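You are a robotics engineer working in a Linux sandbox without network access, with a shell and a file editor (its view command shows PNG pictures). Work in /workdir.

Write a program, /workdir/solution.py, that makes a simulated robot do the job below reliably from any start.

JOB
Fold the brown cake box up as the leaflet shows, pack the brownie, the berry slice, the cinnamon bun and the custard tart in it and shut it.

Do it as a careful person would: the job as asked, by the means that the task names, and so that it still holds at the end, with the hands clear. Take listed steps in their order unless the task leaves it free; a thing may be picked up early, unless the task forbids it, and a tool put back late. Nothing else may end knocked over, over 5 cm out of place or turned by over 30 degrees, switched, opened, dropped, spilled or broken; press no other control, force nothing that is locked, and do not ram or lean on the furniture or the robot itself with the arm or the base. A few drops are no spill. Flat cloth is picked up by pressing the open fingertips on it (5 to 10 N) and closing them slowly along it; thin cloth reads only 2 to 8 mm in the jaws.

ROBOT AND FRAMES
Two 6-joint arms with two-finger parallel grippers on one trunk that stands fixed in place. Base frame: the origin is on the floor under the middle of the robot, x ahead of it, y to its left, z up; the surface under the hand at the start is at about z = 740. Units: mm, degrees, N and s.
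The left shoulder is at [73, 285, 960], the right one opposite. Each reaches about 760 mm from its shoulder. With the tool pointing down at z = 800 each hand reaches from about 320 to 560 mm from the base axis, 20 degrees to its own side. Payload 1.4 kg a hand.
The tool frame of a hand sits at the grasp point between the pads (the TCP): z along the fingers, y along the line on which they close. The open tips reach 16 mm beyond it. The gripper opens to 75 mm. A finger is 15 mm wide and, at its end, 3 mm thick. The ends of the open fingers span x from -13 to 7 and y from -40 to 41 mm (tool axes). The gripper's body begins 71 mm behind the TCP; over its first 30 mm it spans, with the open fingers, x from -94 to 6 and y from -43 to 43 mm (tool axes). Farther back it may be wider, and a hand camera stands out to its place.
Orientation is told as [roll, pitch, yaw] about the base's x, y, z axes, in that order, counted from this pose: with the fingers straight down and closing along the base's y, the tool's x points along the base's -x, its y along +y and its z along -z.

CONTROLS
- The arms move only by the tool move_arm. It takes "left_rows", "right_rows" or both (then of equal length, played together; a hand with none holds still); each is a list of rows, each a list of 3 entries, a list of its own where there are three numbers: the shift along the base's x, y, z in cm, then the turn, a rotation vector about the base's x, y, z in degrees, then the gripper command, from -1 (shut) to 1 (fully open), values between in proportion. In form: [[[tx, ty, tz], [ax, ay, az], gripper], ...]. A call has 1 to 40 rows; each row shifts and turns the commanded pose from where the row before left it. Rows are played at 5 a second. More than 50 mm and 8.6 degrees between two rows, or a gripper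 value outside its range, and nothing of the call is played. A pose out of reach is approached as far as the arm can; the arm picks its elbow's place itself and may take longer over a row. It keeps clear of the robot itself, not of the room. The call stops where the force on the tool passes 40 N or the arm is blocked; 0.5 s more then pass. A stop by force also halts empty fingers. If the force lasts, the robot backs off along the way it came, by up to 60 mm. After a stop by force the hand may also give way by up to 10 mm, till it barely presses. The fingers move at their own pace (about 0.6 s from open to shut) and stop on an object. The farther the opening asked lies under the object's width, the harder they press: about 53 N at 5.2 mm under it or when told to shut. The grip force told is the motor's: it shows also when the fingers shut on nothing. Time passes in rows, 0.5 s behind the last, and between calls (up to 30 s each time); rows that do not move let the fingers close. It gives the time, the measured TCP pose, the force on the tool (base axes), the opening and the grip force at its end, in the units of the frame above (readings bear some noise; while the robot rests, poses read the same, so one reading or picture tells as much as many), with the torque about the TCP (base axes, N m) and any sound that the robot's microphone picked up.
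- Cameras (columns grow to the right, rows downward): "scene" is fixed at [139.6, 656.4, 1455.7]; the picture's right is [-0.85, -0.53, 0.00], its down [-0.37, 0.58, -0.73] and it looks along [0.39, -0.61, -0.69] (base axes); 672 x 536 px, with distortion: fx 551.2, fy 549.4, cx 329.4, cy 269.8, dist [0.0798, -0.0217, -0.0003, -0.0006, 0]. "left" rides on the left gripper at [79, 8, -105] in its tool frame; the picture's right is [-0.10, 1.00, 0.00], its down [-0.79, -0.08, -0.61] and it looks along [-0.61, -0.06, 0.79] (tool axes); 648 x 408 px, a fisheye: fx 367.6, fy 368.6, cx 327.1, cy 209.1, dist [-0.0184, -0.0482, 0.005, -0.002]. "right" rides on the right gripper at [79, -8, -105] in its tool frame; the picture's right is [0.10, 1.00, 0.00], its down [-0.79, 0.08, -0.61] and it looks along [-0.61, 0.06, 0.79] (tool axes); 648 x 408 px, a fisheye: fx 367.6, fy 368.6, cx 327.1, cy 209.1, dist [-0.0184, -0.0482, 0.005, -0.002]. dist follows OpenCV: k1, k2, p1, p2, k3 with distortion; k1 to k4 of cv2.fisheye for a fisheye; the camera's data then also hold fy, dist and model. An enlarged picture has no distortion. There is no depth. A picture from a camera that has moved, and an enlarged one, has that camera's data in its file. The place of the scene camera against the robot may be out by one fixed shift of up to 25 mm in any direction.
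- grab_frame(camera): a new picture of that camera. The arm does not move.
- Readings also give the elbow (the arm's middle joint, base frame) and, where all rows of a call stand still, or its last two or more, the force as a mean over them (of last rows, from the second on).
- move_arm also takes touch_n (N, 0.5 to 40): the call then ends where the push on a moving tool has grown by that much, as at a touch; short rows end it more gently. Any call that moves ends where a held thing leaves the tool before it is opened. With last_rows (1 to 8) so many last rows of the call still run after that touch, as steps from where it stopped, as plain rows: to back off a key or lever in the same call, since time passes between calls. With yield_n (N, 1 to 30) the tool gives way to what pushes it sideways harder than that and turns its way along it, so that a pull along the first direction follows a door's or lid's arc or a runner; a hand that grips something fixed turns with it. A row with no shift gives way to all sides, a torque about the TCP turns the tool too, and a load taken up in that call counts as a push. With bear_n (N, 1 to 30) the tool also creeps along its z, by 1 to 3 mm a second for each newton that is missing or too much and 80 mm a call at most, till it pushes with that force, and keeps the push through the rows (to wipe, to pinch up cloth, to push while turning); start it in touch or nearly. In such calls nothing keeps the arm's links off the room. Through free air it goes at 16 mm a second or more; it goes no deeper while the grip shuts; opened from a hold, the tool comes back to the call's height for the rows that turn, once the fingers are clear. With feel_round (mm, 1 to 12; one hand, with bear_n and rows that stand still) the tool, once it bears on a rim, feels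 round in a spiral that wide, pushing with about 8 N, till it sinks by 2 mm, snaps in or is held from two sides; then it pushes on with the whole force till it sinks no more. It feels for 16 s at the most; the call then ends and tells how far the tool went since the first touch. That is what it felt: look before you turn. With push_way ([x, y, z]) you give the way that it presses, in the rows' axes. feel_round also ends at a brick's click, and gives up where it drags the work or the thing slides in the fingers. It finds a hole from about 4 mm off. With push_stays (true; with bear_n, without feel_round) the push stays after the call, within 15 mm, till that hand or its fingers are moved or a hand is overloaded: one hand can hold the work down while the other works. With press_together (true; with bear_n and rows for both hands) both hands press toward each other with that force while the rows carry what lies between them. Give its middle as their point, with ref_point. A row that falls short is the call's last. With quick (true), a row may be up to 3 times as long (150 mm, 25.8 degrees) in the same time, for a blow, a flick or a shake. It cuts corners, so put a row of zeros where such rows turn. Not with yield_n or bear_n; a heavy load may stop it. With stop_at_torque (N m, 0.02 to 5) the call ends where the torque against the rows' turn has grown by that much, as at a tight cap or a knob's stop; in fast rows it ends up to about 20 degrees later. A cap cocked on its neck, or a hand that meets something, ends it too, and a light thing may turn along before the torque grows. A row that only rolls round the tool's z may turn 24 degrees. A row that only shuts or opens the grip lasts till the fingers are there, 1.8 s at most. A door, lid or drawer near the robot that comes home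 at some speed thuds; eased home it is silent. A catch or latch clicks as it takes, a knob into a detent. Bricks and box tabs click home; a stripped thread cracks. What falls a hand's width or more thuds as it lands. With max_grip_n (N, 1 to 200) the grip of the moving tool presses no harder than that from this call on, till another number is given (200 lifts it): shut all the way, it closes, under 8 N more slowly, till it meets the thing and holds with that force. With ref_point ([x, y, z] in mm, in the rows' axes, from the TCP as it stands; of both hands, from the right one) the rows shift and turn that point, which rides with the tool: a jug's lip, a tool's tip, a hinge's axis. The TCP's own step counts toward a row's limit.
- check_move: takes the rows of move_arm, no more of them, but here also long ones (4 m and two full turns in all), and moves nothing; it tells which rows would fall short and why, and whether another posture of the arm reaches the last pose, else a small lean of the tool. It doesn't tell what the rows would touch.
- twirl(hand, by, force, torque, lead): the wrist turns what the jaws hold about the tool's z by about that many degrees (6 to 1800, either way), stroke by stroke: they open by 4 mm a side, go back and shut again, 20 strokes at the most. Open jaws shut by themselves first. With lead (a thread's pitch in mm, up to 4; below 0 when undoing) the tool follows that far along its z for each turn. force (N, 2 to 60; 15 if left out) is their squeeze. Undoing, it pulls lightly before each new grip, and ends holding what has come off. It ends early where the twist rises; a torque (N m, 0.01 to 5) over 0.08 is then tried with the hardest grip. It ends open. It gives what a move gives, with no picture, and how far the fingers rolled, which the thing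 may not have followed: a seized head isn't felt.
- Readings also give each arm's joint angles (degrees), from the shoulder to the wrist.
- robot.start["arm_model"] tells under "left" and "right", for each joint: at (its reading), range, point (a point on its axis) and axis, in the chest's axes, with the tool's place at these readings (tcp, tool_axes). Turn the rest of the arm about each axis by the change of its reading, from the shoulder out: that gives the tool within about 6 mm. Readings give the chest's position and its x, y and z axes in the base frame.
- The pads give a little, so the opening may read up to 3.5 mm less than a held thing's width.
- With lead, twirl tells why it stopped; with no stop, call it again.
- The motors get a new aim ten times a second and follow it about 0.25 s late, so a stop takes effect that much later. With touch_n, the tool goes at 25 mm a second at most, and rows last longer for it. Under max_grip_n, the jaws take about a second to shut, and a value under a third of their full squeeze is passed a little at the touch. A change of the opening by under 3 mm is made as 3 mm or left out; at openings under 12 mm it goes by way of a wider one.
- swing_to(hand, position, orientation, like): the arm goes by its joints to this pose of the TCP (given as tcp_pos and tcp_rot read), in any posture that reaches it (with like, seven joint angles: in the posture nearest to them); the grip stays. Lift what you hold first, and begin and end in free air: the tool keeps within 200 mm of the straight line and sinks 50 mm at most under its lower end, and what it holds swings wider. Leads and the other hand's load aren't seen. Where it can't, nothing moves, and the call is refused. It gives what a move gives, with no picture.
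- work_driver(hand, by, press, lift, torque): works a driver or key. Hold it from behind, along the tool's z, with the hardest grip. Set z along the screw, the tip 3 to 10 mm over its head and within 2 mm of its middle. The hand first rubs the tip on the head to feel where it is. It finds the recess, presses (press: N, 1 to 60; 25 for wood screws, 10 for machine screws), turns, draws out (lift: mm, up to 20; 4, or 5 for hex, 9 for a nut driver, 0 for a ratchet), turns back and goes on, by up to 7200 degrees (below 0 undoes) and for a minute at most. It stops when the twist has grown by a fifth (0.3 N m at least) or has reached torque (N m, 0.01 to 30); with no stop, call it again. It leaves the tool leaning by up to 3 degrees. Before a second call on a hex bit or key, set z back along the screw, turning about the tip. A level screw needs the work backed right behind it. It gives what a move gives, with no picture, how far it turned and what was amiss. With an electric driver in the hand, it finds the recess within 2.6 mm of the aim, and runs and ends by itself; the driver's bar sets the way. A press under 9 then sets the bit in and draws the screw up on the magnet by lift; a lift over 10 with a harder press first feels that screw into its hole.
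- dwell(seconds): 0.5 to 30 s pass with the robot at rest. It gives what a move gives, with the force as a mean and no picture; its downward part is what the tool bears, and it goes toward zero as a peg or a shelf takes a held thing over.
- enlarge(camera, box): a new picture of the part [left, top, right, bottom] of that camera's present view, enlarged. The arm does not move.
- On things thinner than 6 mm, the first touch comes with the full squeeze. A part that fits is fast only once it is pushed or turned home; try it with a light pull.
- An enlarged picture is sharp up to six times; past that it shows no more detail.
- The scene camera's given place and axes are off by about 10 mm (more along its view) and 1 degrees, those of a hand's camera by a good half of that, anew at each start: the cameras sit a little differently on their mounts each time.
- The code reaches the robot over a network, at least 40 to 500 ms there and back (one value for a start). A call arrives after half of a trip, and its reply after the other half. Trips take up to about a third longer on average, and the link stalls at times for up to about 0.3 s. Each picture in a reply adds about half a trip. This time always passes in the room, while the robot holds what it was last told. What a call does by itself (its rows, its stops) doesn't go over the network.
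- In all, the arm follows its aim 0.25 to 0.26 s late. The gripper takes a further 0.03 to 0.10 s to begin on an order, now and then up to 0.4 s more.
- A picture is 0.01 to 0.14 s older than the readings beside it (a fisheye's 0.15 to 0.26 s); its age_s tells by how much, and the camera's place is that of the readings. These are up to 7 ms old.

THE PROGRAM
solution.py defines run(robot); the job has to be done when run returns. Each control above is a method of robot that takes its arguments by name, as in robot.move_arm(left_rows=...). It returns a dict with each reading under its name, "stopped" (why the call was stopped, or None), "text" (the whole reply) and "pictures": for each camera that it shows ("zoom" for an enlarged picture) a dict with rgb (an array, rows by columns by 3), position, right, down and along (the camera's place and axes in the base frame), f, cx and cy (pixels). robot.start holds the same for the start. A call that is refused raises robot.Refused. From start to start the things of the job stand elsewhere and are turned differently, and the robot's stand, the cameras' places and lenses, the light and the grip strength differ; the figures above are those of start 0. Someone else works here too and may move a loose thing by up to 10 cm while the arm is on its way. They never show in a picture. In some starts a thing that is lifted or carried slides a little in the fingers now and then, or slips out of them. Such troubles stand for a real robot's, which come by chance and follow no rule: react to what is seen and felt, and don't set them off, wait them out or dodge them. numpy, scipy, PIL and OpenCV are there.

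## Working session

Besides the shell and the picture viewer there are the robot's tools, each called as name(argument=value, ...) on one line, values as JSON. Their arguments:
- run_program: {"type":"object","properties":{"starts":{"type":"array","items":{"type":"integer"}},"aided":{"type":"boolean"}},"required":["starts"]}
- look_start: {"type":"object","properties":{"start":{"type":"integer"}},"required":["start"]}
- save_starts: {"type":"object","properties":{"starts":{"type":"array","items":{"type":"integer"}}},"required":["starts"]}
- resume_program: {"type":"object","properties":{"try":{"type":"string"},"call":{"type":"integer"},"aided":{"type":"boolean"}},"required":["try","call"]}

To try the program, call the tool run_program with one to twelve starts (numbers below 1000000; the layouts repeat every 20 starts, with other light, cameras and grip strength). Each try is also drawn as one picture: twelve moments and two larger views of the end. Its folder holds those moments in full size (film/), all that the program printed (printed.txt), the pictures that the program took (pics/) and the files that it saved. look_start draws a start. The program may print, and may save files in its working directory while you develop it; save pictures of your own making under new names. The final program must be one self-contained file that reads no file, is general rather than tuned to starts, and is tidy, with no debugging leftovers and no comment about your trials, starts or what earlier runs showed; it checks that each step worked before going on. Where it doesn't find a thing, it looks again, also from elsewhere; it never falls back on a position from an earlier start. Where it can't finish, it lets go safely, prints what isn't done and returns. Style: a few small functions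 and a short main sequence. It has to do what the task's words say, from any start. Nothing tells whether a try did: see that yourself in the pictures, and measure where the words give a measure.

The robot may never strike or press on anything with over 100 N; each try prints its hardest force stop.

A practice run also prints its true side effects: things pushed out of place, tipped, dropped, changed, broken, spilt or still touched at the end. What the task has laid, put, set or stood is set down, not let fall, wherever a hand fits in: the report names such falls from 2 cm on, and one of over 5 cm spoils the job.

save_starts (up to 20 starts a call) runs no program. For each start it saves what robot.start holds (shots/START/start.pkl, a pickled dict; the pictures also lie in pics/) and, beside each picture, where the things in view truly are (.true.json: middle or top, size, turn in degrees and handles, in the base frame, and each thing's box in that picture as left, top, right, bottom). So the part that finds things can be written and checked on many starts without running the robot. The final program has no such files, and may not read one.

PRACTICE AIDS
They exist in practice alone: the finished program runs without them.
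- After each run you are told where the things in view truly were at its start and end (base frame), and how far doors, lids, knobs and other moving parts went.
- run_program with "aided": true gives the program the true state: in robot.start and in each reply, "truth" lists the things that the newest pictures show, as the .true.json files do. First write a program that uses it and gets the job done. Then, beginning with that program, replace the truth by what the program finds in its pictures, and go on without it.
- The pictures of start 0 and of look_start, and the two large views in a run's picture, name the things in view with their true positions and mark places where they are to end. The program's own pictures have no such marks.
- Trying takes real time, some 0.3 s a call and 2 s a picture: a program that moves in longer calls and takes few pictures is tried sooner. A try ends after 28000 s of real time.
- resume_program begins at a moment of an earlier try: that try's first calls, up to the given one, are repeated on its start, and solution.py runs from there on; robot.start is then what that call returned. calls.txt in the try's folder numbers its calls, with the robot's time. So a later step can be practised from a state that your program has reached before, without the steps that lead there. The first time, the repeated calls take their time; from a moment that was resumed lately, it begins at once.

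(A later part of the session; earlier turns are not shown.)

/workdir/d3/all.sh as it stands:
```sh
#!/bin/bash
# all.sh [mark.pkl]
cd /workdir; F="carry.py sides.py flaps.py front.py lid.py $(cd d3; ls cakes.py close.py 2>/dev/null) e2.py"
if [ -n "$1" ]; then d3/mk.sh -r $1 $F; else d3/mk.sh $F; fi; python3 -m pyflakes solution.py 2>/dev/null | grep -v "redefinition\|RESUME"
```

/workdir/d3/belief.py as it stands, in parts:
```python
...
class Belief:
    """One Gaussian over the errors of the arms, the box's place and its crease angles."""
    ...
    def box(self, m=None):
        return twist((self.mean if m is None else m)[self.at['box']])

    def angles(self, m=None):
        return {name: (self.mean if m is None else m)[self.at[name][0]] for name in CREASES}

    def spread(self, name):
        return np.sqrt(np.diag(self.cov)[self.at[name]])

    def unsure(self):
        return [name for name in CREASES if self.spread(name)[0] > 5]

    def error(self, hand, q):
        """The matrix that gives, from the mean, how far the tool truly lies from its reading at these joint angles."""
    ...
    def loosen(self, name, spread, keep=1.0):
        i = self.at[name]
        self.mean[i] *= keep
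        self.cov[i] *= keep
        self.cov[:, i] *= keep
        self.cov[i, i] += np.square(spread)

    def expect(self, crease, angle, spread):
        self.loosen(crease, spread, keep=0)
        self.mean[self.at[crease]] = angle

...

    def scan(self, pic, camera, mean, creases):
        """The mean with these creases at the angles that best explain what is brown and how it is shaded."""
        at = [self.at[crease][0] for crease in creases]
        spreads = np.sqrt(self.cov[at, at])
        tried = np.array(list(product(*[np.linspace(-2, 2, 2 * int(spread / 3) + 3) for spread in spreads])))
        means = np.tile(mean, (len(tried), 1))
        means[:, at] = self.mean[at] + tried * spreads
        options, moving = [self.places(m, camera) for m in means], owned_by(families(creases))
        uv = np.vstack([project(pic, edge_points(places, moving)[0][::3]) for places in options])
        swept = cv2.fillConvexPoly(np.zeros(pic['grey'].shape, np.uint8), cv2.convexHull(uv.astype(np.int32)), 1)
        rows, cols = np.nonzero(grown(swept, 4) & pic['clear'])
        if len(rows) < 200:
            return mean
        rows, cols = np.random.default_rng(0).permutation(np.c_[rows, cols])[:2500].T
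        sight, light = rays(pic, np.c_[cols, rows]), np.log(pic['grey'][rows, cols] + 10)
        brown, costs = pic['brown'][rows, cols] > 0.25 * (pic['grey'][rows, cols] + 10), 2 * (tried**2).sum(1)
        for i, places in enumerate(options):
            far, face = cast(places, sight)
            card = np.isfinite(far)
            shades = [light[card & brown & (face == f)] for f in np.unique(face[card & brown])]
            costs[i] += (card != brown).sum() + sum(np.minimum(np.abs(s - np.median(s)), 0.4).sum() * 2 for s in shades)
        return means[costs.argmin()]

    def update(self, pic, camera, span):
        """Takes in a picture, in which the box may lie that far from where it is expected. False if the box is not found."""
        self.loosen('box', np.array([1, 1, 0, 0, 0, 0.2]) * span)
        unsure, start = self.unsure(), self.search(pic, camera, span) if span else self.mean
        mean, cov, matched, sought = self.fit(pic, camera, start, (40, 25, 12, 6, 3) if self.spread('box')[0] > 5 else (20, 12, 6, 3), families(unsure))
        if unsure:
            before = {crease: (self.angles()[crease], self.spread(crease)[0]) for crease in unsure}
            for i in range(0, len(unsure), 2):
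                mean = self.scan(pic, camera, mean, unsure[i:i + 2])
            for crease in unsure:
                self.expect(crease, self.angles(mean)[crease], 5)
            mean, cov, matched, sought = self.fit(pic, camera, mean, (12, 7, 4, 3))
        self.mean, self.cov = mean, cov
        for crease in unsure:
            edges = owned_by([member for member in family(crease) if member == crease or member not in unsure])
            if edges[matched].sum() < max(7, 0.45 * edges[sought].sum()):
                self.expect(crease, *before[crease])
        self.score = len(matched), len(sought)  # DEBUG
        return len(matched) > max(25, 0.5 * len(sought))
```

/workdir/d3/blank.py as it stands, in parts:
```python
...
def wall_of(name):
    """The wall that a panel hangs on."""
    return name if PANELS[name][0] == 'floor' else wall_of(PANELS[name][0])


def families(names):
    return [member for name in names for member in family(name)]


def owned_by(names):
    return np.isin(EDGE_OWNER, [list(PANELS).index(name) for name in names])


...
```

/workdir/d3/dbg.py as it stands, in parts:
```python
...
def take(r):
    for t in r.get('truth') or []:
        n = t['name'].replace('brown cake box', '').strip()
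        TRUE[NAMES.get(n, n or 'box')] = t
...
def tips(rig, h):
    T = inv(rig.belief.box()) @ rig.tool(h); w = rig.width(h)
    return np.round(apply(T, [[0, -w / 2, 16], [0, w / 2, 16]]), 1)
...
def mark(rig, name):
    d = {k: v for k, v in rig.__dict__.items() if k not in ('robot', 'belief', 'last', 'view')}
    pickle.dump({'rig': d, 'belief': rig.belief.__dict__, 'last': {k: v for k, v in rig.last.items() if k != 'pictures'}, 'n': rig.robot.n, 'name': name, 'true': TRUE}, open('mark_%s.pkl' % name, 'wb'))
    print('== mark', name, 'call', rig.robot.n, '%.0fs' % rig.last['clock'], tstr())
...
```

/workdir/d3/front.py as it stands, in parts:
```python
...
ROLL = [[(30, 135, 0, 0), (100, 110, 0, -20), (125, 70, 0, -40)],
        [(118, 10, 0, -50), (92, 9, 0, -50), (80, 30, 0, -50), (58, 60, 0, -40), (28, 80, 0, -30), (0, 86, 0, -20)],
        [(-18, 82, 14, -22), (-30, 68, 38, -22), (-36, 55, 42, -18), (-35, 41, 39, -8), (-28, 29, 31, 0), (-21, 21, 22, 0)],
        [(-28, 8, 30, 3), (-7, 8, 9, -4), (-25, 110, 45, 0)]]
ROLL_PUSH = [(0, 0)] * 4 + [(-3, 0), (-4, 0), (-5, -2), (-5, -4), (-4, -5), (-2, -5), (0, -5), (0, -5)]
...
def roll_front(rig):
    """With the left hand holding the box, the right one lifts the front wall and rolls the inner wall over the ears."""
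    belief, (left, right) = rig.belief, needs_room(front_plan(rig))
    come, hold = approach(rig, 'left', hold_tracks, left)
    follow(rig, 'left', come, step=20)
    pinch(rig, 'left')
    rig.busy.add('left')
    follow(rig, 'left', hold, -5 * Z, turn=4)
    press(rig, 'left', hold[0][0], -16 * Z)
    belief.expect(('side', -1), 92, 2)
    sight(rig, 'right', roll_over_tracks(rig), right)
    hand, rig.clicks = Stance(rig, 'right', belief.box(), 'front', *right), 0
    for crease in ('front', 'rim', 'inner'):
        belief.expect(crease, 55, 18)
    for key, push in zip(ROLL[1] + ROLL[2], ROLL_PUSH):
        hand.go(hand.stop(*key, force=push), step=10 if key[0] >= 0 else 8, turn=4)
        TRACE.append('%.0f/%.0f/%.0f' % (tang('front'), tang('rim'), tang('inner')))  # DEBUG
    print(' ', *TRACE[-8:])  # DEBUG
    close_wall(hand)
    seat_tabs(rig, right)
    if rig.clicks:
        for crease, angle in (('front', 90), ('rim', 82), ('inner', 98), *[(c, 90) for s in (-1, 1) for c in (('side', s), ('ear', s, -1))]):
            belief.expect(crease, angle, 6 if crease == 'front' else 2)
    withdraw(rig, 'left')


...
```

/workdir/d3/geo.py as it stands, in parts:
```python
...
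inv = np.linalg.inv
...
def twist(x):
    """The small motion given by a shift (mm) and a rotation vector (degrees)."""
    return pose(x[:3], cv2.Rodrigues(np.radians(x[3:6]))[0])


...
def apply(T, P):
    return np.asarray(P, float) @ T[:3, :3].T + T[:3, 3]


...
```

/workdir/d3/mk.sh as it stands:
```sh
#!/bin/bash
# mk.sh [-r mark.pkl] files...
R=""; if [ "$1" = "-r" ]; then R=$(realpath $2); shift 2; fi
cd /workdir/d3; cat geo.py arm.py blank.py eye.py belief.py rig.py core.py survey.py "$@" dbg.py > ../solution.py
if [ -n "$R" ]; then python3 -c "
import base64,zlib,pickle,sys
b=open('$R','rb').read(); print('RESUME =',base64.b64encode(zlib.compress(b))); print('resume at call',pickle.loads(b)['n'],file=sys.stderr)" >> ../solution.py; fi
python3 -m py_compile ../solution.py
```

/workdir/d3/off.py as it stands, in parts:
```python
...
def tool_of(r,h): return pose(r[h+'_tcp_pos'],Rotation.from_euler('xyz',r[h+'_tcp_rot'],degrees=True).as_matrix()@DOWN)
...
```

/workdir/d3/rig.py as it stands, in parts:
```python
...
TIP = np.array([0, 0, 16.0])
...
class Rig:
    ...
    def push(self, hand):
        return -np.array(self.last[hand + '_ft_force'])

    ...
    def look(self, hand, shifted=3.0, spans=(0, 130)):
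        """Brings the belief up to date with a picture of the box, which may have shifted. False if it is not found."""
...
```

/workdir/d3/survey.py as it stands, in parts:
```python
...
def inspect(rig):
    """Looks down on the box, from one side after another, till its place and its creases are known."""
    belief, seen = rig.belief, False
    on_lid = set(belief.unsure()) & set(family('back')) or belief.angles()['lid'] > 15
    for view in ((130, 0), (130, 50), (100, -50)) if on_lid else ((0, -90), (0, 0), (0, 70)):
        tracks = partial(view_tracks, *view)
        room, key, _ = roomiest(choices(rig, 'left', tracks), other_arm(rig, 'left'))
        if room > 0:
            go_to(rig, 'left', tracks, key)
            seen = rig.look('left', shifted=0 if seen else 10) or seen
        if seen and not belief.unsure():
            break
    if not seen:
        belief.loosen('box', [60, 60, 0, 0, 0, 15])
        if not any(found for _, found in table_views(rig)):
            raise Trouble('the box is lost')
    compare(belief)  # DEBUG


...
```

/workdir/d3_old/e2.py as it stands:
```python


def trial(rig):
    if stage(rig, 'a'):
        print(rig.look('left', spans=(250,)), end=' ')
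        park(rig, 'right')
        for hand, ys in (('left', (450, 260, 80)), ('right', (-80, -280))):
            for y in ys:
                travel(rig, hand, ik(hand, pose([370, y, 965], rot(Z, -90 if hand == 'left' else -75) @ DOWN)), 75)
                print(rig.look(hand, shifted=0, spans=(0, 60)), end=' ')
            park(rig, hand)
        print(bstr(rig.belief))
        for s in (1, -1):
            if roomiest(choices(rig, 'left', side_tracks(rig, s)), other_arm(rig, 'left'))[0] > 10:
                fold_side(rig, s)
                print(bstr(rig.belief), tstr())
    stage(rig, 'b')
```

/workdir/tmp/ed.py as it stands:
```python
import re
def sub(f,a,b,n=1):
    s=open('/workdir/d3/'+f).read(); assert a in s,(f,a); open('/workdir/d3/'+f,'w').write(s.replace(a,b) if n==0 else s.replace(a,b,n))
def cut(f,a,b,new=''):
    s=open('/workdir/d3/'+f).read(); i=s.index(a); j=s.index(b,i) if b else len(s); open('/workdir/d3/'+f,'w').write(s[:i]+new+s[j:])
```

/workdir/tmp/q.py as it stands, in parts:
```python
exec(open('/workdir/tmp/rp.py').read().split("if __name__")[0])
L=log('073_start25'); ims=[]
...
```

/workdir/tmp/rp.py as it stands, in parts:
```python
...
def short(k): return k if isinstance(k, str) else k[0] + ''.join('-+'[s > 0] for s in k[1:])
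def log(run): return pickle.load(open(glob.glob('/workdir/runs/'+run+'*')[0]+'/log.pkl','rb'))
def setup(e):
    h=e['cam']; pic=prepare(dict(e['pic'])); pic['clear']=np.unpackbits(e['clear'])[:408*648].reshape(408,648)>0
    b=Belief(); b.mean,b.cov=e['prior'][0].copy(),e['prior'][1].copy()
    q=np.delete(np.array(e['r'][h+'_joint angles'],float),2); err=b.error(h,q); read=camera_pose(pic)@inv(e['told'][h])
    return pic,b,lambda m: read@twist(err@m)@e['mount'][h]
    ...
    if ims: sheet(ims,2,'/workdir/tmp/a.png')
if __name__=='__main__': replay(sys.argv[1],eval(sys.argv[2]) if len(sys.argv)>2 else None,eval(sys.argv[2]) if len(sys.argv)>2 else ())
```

```bash
cd /workdir; head -14 runs/074_start25/printed.txt | cut -c1-170; echo; grep -h -m14 -E "^  (up|in|deep|shut|hold)" runs/054*/printed.txt | cut -c1-170; cat > tmp/tr.py <<'E'
exec(open('/workdir/tmp/rp.py').read().split("if __name__")[0])
def trace(run,hand,t0,t1,names=()):
    b=Belief(); 
    for k,e in enumerate(log(run)):
        if 'pic' in e: b.mean=e['mean']; continue
        r=e['r']
        if t0<=r['clock']<=t1:
            q=np.delete(np.array(r[hand+'_joint angles'],float),2); T=inv(b.box())@tool_of(r,hand)@twist(b.error(hand,q)@b.mean); w=r[hand+'_width']
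            C=inv(b.box())@e['cmd'][hand]@twist(b.error(hand,q)@b.mean)
            tr={t['name'].replace('brown cake box','').strip():t for t in r.get('truth') or []}
            print(k,'%.0f'%r['clock'],*apply(T,[[0,-w/2,16],[0,w/2,16]]).round(),'cmd',apply(C,TIP).round(),'w%.0f'%w,'F',(-np.array(r[hand+'_ft_force'])@b.box()[:3,:3]).round(),[round(tr[n]['now']) if n in tr else None for n in names],tr.get('',{}).get('centre'),tr.get('',{}).get('yaw'))
if __name__=='__main__': trace(sys.argv[1],sys.argv[2],float(sys.argv[3]),float(sys.argv[4]),sys.argv[5].split(',') if len(sys.argv)>5 else ())
E
python3 tmp/tr.py 074 right 775 795 "front wall,wall top,inner wall" | cut -c1-170
```

```text
== mark c call 295 724s T[399 213 742 -10.0 side-=72 ear-+=92 ear--=87 ear++=86 ear+-=87 side+=88]
  place room 10 [370. 145. -19.]
  room 52 (30, 1, -35, 1)
     front=17/16 side-=72/72 ear--=88/86 ear-+=92/92 side+=88/88 ear+-=87/86 ear++=85/86 
  room 8 (35, 25, 1) (15, -1, 15)
  69/7/5 90/7/5 90/24/13 90/51/14 90/61/13 90/72/13 90/83/11 90/88/9
  ! 794 ['stopped in row 7: the force at 45 N']
Another try to fold the front wall: the right hand ran into something.
     front=28/52 rim=27/54 inner=52/1 side-=90/75 
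  v042 left 57/138 B[377 156 738.9 -19.8 front=26 rim=27 inner=53 side-=90 ear--=88 ear-+=92 side+=88 ear+-=86 ear++=85] T[378 157 741 -20.0 side-=75 front=52 rim=54]
  v043 left 27/135 B[359 126 739.2 -16.1 front=31] T[378 157 741 -20.0 ]
Another try to fold the front wall: the left hand does not see the box.
  ! 820 ['left hand out of reach: row 9 (row 9: joint 6 at its end (1 is at the shoulder); short by 14.0 mm and 0.0 degrees)']
     front=32/52 rim=26/54 inner=50/1 side-=90/75 

  deep [ 23. -73.   8.] w29.9/2 F [ 1. -0. -4.] T[352 123 741 7.0 ]
  shut [ 24. -77.   9.] w23.0/6 F [1. 1. 2.] T[352 122 742 7.0 rim=89 inner=73]
  shut [ 23. -79.   9.] w20.7/9 F [ 1. -1.  1.] T[352 121 742 7.0 rim=85 inner=80]
  shut [ 22. -82.  10.] w16.3/10 F [-1. -2. -0.] T[351 120 742 6.0 rim=76 inner=94]
  shut [ 22. -83.  10.] w14.3/21 F [-2. -1.  1.] T[351 120 742 6.0 rim=73 inner=100]
  shut [ 22. -86.  10.] w10.3/24 F [ 1. -0.  0.] T[352 119 743 6.0 rim=70 inner=108]
  shut [ 21. -86.  10.] w8.7/45 F [ 0. -1. -0.] T[352 119 743 6.0 rim=76 inner=105]
23 775 [  22. -210.   10.] [  22. -210.   10.] cmd [  21. -211.   11.] w0 F [-1.  0. -1.] [15, 1, 1] [377.0, 144.0, 741.0] -19.0
24 777 [  21. -183.   10.] [  21. -183.   10.] cmd [  21. -185.   10.] w0 F [0. 1. 0.] [15, 1, 1] [377.0, 144.0, 741.0] -19.0
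25 778 [  20. -174.   28.] [  20. -174.   28.] cmd [  21. -173.   31.] w0 F [0. 2. 3.] [24, 2, 2] [377.0, 144.0, 741.0] -19.0
26 780 [  19. -153.   56.] [  19. -153.   56.] cmd [  21. -151.   61.] w0 F [0. 2. 2.] [41, 6, 6] [377.0, 144.0, 741.0] -19.0
27 782 [  20. -117.   82.] [  20. -117.   82.] cmd [  22. -112.   87.] w0 F [1. 3. 2.] [69, 7, 5] [377.0, 144.0, 741.0] -19.0
28 784 [ 21. -85.  91.] [ 21. -85.  91.] cmd [ 23. -79.  94.] w0 F [ 1.  4. -0.] [90, 7, 5] [377.0, 144.0, 741.0] -19.0
29 785 [ 21. -83.  82.] [ 21. -70.  87.] cmd [ 22. -68.  87.] w14 F [ 2.  5. -3.] [90, 24, 13] [377.0, 144.0, 741.0] -19.0
30 787 [ 21. -89.  60.] [ 21. -54.  75.] cmd [ 21. -71.  65.] w38 F [ 1.  1. -3.] [90, 51, 14] [378.0, 144.0, 741.0] -19.0
31 788 [ 20. -90.  53.] [ 20. -51.  67.] cmd [ 21. -71.  49.] w42 F [  1.   8. -19.] [90, 61, 13] [378.0, 144.0, 741.0] -19.0
32 790 [ 20. -91.  50.] [ 20. -52.  56.] cmd [ 20. -75.  37.] w39 F [  0.   4. -28.] [90, 72, 13] [378.0, 144.0, 741.0] -19.0
33 791 [ 20. -95.  46.] [ 20. -63.  45.] cmd [ 20. -83.  27.] w32 F [  1.   2. -29.] [90, 83, 11] [378.0, 144.0, 741.0] -19.0
34 792 [ 20. -95.  43.] [ 20. -73.  43.] cmd [ 20. -85.  19.] w22 F [ -0.   1. -38.] [90, 88, 9] [378.0, 144.0, 741.0] -19.0
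35 794 [ 22. -94.  52.] [ 21. -63.  51.] cmd [ 21. -78.   7.] w30 F [  1.  -1. -15.] [88, 92, 8] [378.0, 144.0, 742.0] -19.0
```

```bash
cd /workdir
python3 - <<'E'
exec(open('tmp/ed.py').read())
cut('front.py',"        [(118, 10","        [(-28, 8","""        [(118, 10, 0, -50), (92, 9, 0, -50), (80, 30, 0, -50), (58, 60, 40, -50), (28, 80, 66, -48), (0, 86, 66, -45)],
        [(-18, 82, 66, -42), (-30, 68, 59, -32), (-36, 55, 49, -20), (-35, 41, 40, -8), (-28, 29, 31, 0), (-21, 21, 22, 0)],
""")
sub('front.py',"""    for crease in ('front', 'rim', 'inner'):
        belief.expect(crease, 55, 18)
""","""    for crease, angle, spread in (('front', 55, 15), ('rim', 45, 15), ('inner', 40, 22), (('side', -1), 80, 7)):
        belief.expect(crease, angle, spread)
""")
cut('belief.py',"    def scan(","        means = np.tile",'''    def scan(self, pic, camera, mean, creases, middles, reaches):
        """The mean with these creases at the angles, so far about those middles, that best explain what is brown and how it is shaded."""
        at = [self.at[crease][0] for crease in creases]
        counts = np.minimum(2 * (reaches // 5) + 3, 2 * (350**(1 / len(at)) // 2) + 1)
        tried = np.array(list(product(*[np.linspace(-r, r, int(n)) for r, n in zip(reaches, counts)]))) + middles
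''')
sub('belief.py',"means[:, at] = self.mean[at] + tried * spreads","means[:, at] = tried")
sub('belief.py',"        brown, costs = pic['brown'][rows, cols] > 0.25 * (pic['grey'][rows, cols] + 10), 2 * (tried**2).sum(1)","""        brown = pic['brown'][rows, cols] > 0.25 * (pic['grey'][rows, cols] + 10)
        costs = 2 * ((tried - self.mean[at])**2 / self.cov[at, at]).sum(1)""")
sub('belief.py',"""            for i in range(0, len(unsure), 2):
                mean = self.scan(pic, camera, mean, unsure[i:i + 2])
""","""            for wall in dict.fromkeys(map(wall_of, unsure)):
                group = [crease for crease in unsure if wall_of(crease) == wall]
                middles, spreads = np.transpose([before[crease] for crease in group])
                mean = self.scan(pic, camera, mean, group, middles, 2 * spreads)
                for crease in group * (len(group) > 2):
                    mean = self.scan(pic, camera, mean, [crease], self.angles(mean)[crease], np.array([before[crease][1]]))
""")
sub('belief.py',"""        self.score = len(matched), len(sought)  # DEBUG
        return len(matched) > max(25, 0.5 * len(sought))""","""        known = ~owned_by(families(self.unsure()))
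        self.score = known[matched].sum(), known[sought].sum()  # DEBUG
        return known[matched].sum() > max(25, 0.5 * known[sought].sum())""")
sub('survey.py',"""            seen = rig.look('left', shifted=0 if seen else 10) or seen
""","""            seen = rig.look('left', shifted=0 if seen else 10) or seen
            for crease, angle in belief.angles().items():
                belief.loosen(crease, 8 * (angle > 10 and not seen))
""")
E
cat > tmp/q.py <<'E'
exec(open('/workdir/tmp/rp.py').read().split("if __name__")[0])
L=log('074'); 
for k,e in enumerate(L):
    if 'pic' in e and 36<k<44 and e['span']==0:
        pic,b,cam=setup(e)
        for c,a,s in (('front', 55, 15), ('rim', 45, 15), ('inner', 40, 22), (('side', -1), 80, 7)): b.expect(c,a,s)
        t0=time.time(); ok=b.update(pic,cam,0); print(k,ok,b.score,[(short(c),round(b.angles()[c]),round(b.spread(c)[0],1)) for c in ('front','rim','inner',('side',-1))],'%.0fs'%(time.time()-t0))
E
python3 tmp/q.py; python3 tmp/rp.py 073_start25 | cut -c1-150; d3/all.sh runs/073_start25/mark_c.pkl
```

```text
40 True (np.int64(129), np.int64(169)) [('front', 41, np.float64(3.3)), ('rim', 33, np.float64(3.8)), ('inner', 37, np.float64(3.9)), ('side-', 76, np.float64(0.7))] 4s
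42 True (np.int64(104), np.int64(119)) [('front', 55, np.float64(1.5)), ('rim', 15, np.float64(3.6)), ('inner', 40, np.float64(3.5)), ('side-', 75, np.float64(0.6))] 4s
073_start25 99 True (np.int64(131), np.int64(136)) side+ 83±12>85±0.6/85 ear+- 0±12>0±12.0/-15 ear++ -0±12>-14±0.8/-15 3.6s
073_start25 112 True (np.int64(129), np.int64(137)) side+ 90±9>88±0.6/88 ear+- -14±12>-14±12.0/-16 ear++ -14±12>-16±0.8/-16 3.6s
073_start25 225 True (np.int64(169), np.int64(174)) ear-+ 47±30>47±29.8/85 0.4s
073_start25 227 True (np.int64(178), np.int64(186)) ear-+ 47±30>47±29.8/85 0.5s
073_start25 271 True (np.int64(251), np.int64(266)) ear++ 39±34>39±33.8/86 0.5s
073_start25 273 True (np.int64(171), np.int64(187)) ear++ 39±34>39±33.8/86 0.6sresume at call 295
```

```bash
cd /workdir && ls d3 && wc -l d3/*.py && cat d3/all.sh && cat d3/e2.py
```

```text
all.sh
arm.py
belief.py
blank.py
carry.py
core.py
dbg.py
e1.py
e2.py
e3.py
eye.py
flaps.py
front.py
geo.py
lid.py
mk.sh
off.py
rig.py
shut.py
sides.py
survey.py
   96 d3/arm.py
  139 d3/belief.py
  113 d3/blank.py
   92 d3/carry.py
  236 d3/core.py
   90 d3/dbg.py
   15 d3/e1.py
   15 d3/e2.py
   40 d3/e3.py
   91 d3/eye.py
   78 d3/flaps.py
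   94 d3/front.py
  109 d3/geo.py
   96 d3/lid.py
   49 d3/off.py
  134 d3/rig.py
   50 d3/shut.py
   86 d3/sides.py
  131 d3/survey.py
 1754 total
#!/bin/bash
# all.sh [mark.pkl]
cd /workdir; F="carry.py sides.py flaps.py front.py lid.py $(cd d3; ls cakes.py close.py 2>/dev/null) e2.py"
if [ -n "$1" ]; then d3/mk.sh -r $1 $F; else d3/mk.sh $F; fi; python3 -m pyflakes solution.py 2>/dev/null | grep -v "redefinition\|RESUME"


def trial(rig):
    if stage(rig, 'a'):
        survey(rig)
        raise_sides(rig)
    if stage(rig, 'b'):
        fold_ears(rig)
    if stage(rig, 'c'):
        raise_front(rig)
    if stage(rig, 'd'):
        raise_lid(rig)
    if stage(rig, 'e'):
        fold_lid_flaps(rig)
    stage(rig, 'f')
```

resume_program(try="runs/073_start25", call=295, aided=true)

```text
start 25: the program ran to its end; ended at 1109 s after 130 calls; force stops 0; side effects: none; picture: runs/075_start25/film.png
truly, at the start (base frame, mm): brown cake box middle [423.0, 241.0, 741.0], turned 2.0 degrees; brownie middle [516.0, -66.0, 759.0], turned -34.0 degrees; brown cake box inside top [423.0, 242.0, 743.0], turned 2.0 degrees; berry slice middle [587.0, -119.0, 759.0], turned -40.0 degrees; cinnamon bun middle [459.0, -141.0, 761.0], turned -17.0 degrees; custard tart middle [531.0, -193.0, 759.0], turned -37.0 degrees; brown cake box left front ear middle [315.0, 120.0, 741.0], turned to -0.0 degrees (shut 90.0, open 0.0); brown cake box left side middle [311.0, 237.0, 741.0], turned to 0.0 degrees (shut 90.0, open 0.0); brown cake box front wall middle [426.0, 123.0, 741.0], turned to -0.0 degrees (shut 90.0, open 0.0); brown cake box wall top middle [427.0, 94.0, 741.0], turned to -0.0 degrees (shut 90.0, open 0.0); brown cake box inner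 wall middle [428.0, 66.0, 741.0], turned to 0.0 degrees (shut 90.0, open 0.0); brown cake box left back ear middle [308.0, 354.0, 741.0], turned to 0.0 degrees (shut 90.0, open 0.0); brown cake box right front ear middle [538.0, 126.0, 741.0], turned to -0.0 degrees (shut 90.0, open 0.0); brown cake box right side middle [535.0, 244.0, 741.0], turned to 0.0 degrees (shut 90.0, open 0.0); brown cake box back wall middle [420.0, 358.0, 741.0], turned to -0.0 degrees (shut 90.0, open 0.0); brown cake box right back ear middle [532.0, 360.0, 741.0], turned to 0.0 degrees (shut 90.0, open 0.0)
truly, at the end (base frame, mm): brown cake box middle [361.0, 173.0, 742.0], turned 18.0 degrees; brownie middle [516.0, -66.0, 759.0], turned -34.0 degrees; brown cake box inside top [361.0, 175.0, 743.0], turned 18.0 degrees; berry slice middle [587.0, -119.0, 759.0], turned -40.0 degrees; cinnamon bun middle [459.0, -141.0, 761.0], turned -17.0 degrees; custard tart middle [531.0, -193.0, 759.0], turned -37.0 degrees; brown cake box left lid wing middle [197.0, 344.0, 797.0], turned to 0.1 degrees (shut 90.0, open 0.0); brown cake box left back ear middle [279.0, 238.0, 766.0], turned to 92.3 degrees (shut 90.0, open 0.0); brown cake box left side middle [280.0, 146.0, 767.0], turned to 91.3 degrees (shut 90.0, open 0.0); brown cake box lid middle [295.0, 373.0, 795.0], turned to 37.8 degrees (shut 90.0, open 0.0); brown cake box back wall middle [324.0, 284.0, 741.0], turned to -0.0 degrees (shut 90.0, open 0.0); brown cake box lid flap middle [268.0, 454.0, 861.0], turned to 1.3 degrees (shut 90.0, open 0.0); brown cake box right back ear middle [388.0, 277.0, 767.0], turned to 85.7 degrees (shut 90.0, open 0.0); brown cake box wall top middle [389.0, 89.0, 793.0], turned to 86.8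 degrees (shut 90.0, open 0.0); brown cake box inner wall middle [388.0, 93.0, 768.0], turned to 92.4 degrees (shut 90.0, open 0.0); brown cake box front wall middle [390.0, 86.0, 767.0], turned to 89.5 degrees (shut 90.0, open 0.0)
truly, parts that move: brown cake box left front ear turns from 90 (shut) to 0 (open) degrees: -0 at the start, -0 to 90.4 on the way, 89.6 at the end; brown cake box left side turns from 90 (shut) to 0 (open) degrees: 0 at the start, 0 to 91.7 on the way, 91.3 at the end; brown cake box front wall turns from 90 (shut) to 0 (open) degrees: -0 at the start, -0 to 90.5 on the way, 89.5 at the end; brown cake box wall top turns from 90 (shut) to 0 (open) degrees: -0 at the start, -0 to 98.3 on the way, 86.8 at the end; brown cake box inner wall turns from 90 (shut) to 0 (open) degrees: 0 at the start, 0 to 108.9 on the way, 92.4 at the end; brown cake box left back ear turns from 90 (shut) to 0 (open) degrees: 0 at the start, 0 to 92.4 on the way, 92.3 at the end; brown cake box right front ear turns from 90 (shut) to 0 (open) degrees: -0 at the start, -0 to 90.5 on the way, 89.6 at the end; brown cake box right side turns from 90 (shut) to 0 (open) degrees: 0 at the start, 0 to 90 on the way, 89.1 at the end
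== mark c call 295 724s T[399 213 742 -10.0 side-=72 ear-+=92 ear--=87 ear++=86 ear+-=87 side+=88]
  place room 10 [370. 145. -19.]
  room 52 (30, 1, -35, 1)
     front=17/16 side-=72/72 ear--=88/86 ear-+=92/92 side+=88/88 ear+-=87/86 ear++=85/86 
  room 8 (35, 25, 1) (15, -1, 15)
  68/6/5 89/6/5 90/21/13 90/51/13 90/76/11 90/97/12 90/98/40 90/98/58
  closed w9.2 90 77 103 89
  ! 818 ['heard: click, click']
     front=90/90 rim=82/81 inner=98/98 side-=91/91 
== mark d call 350 830s T[377 139 742 -20.0 side-=91 ear--=90 ear+-=90 front=90 rim=81 inner=98]
  room 28 (30, 0, -1)
  place room 24 [390. 130.   5.]
  room 46 (0, 1, 20)
  lifted -0 101
     lid=40/42 
  place room -14 [430. 180.  21.]
  room -14 (-30, 1, 5)
Another try to raise the back wall: there is no room to work.
     
  room 25 (40, 0, -1)
  place room -25 [450. 180.  29.]
  room -25 (0, 1, 5)
Another try to raise the back wall: there is no room to work.
     
  room 24 (40, 0, -1)
  place room -31 [410. 155.   5.]
  room -31 (0, 1, 5)
Another try to raise the back wall: there is no room to work.
     
  room 24 (40, 0, -1)
  place room -35 [410. 205.  21.]
  room -35 (-30, 1, -10)
Another try to raise the back wall: there is no room to work.
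     
  room 24 (40, 0, -1)
  place room -38 [330. 180.  29.]
  room -38 (-30, 1, -10)
Another try to raise the back wall: there is no room to work.
     rim=82/87 inner=98/92 
CRASH Trouble('could not raise the back wall') [('raise_lid', 1489), ('until', 1049)] T[361 173 742 18.0 rim=87 inner=92 lid=38]
```

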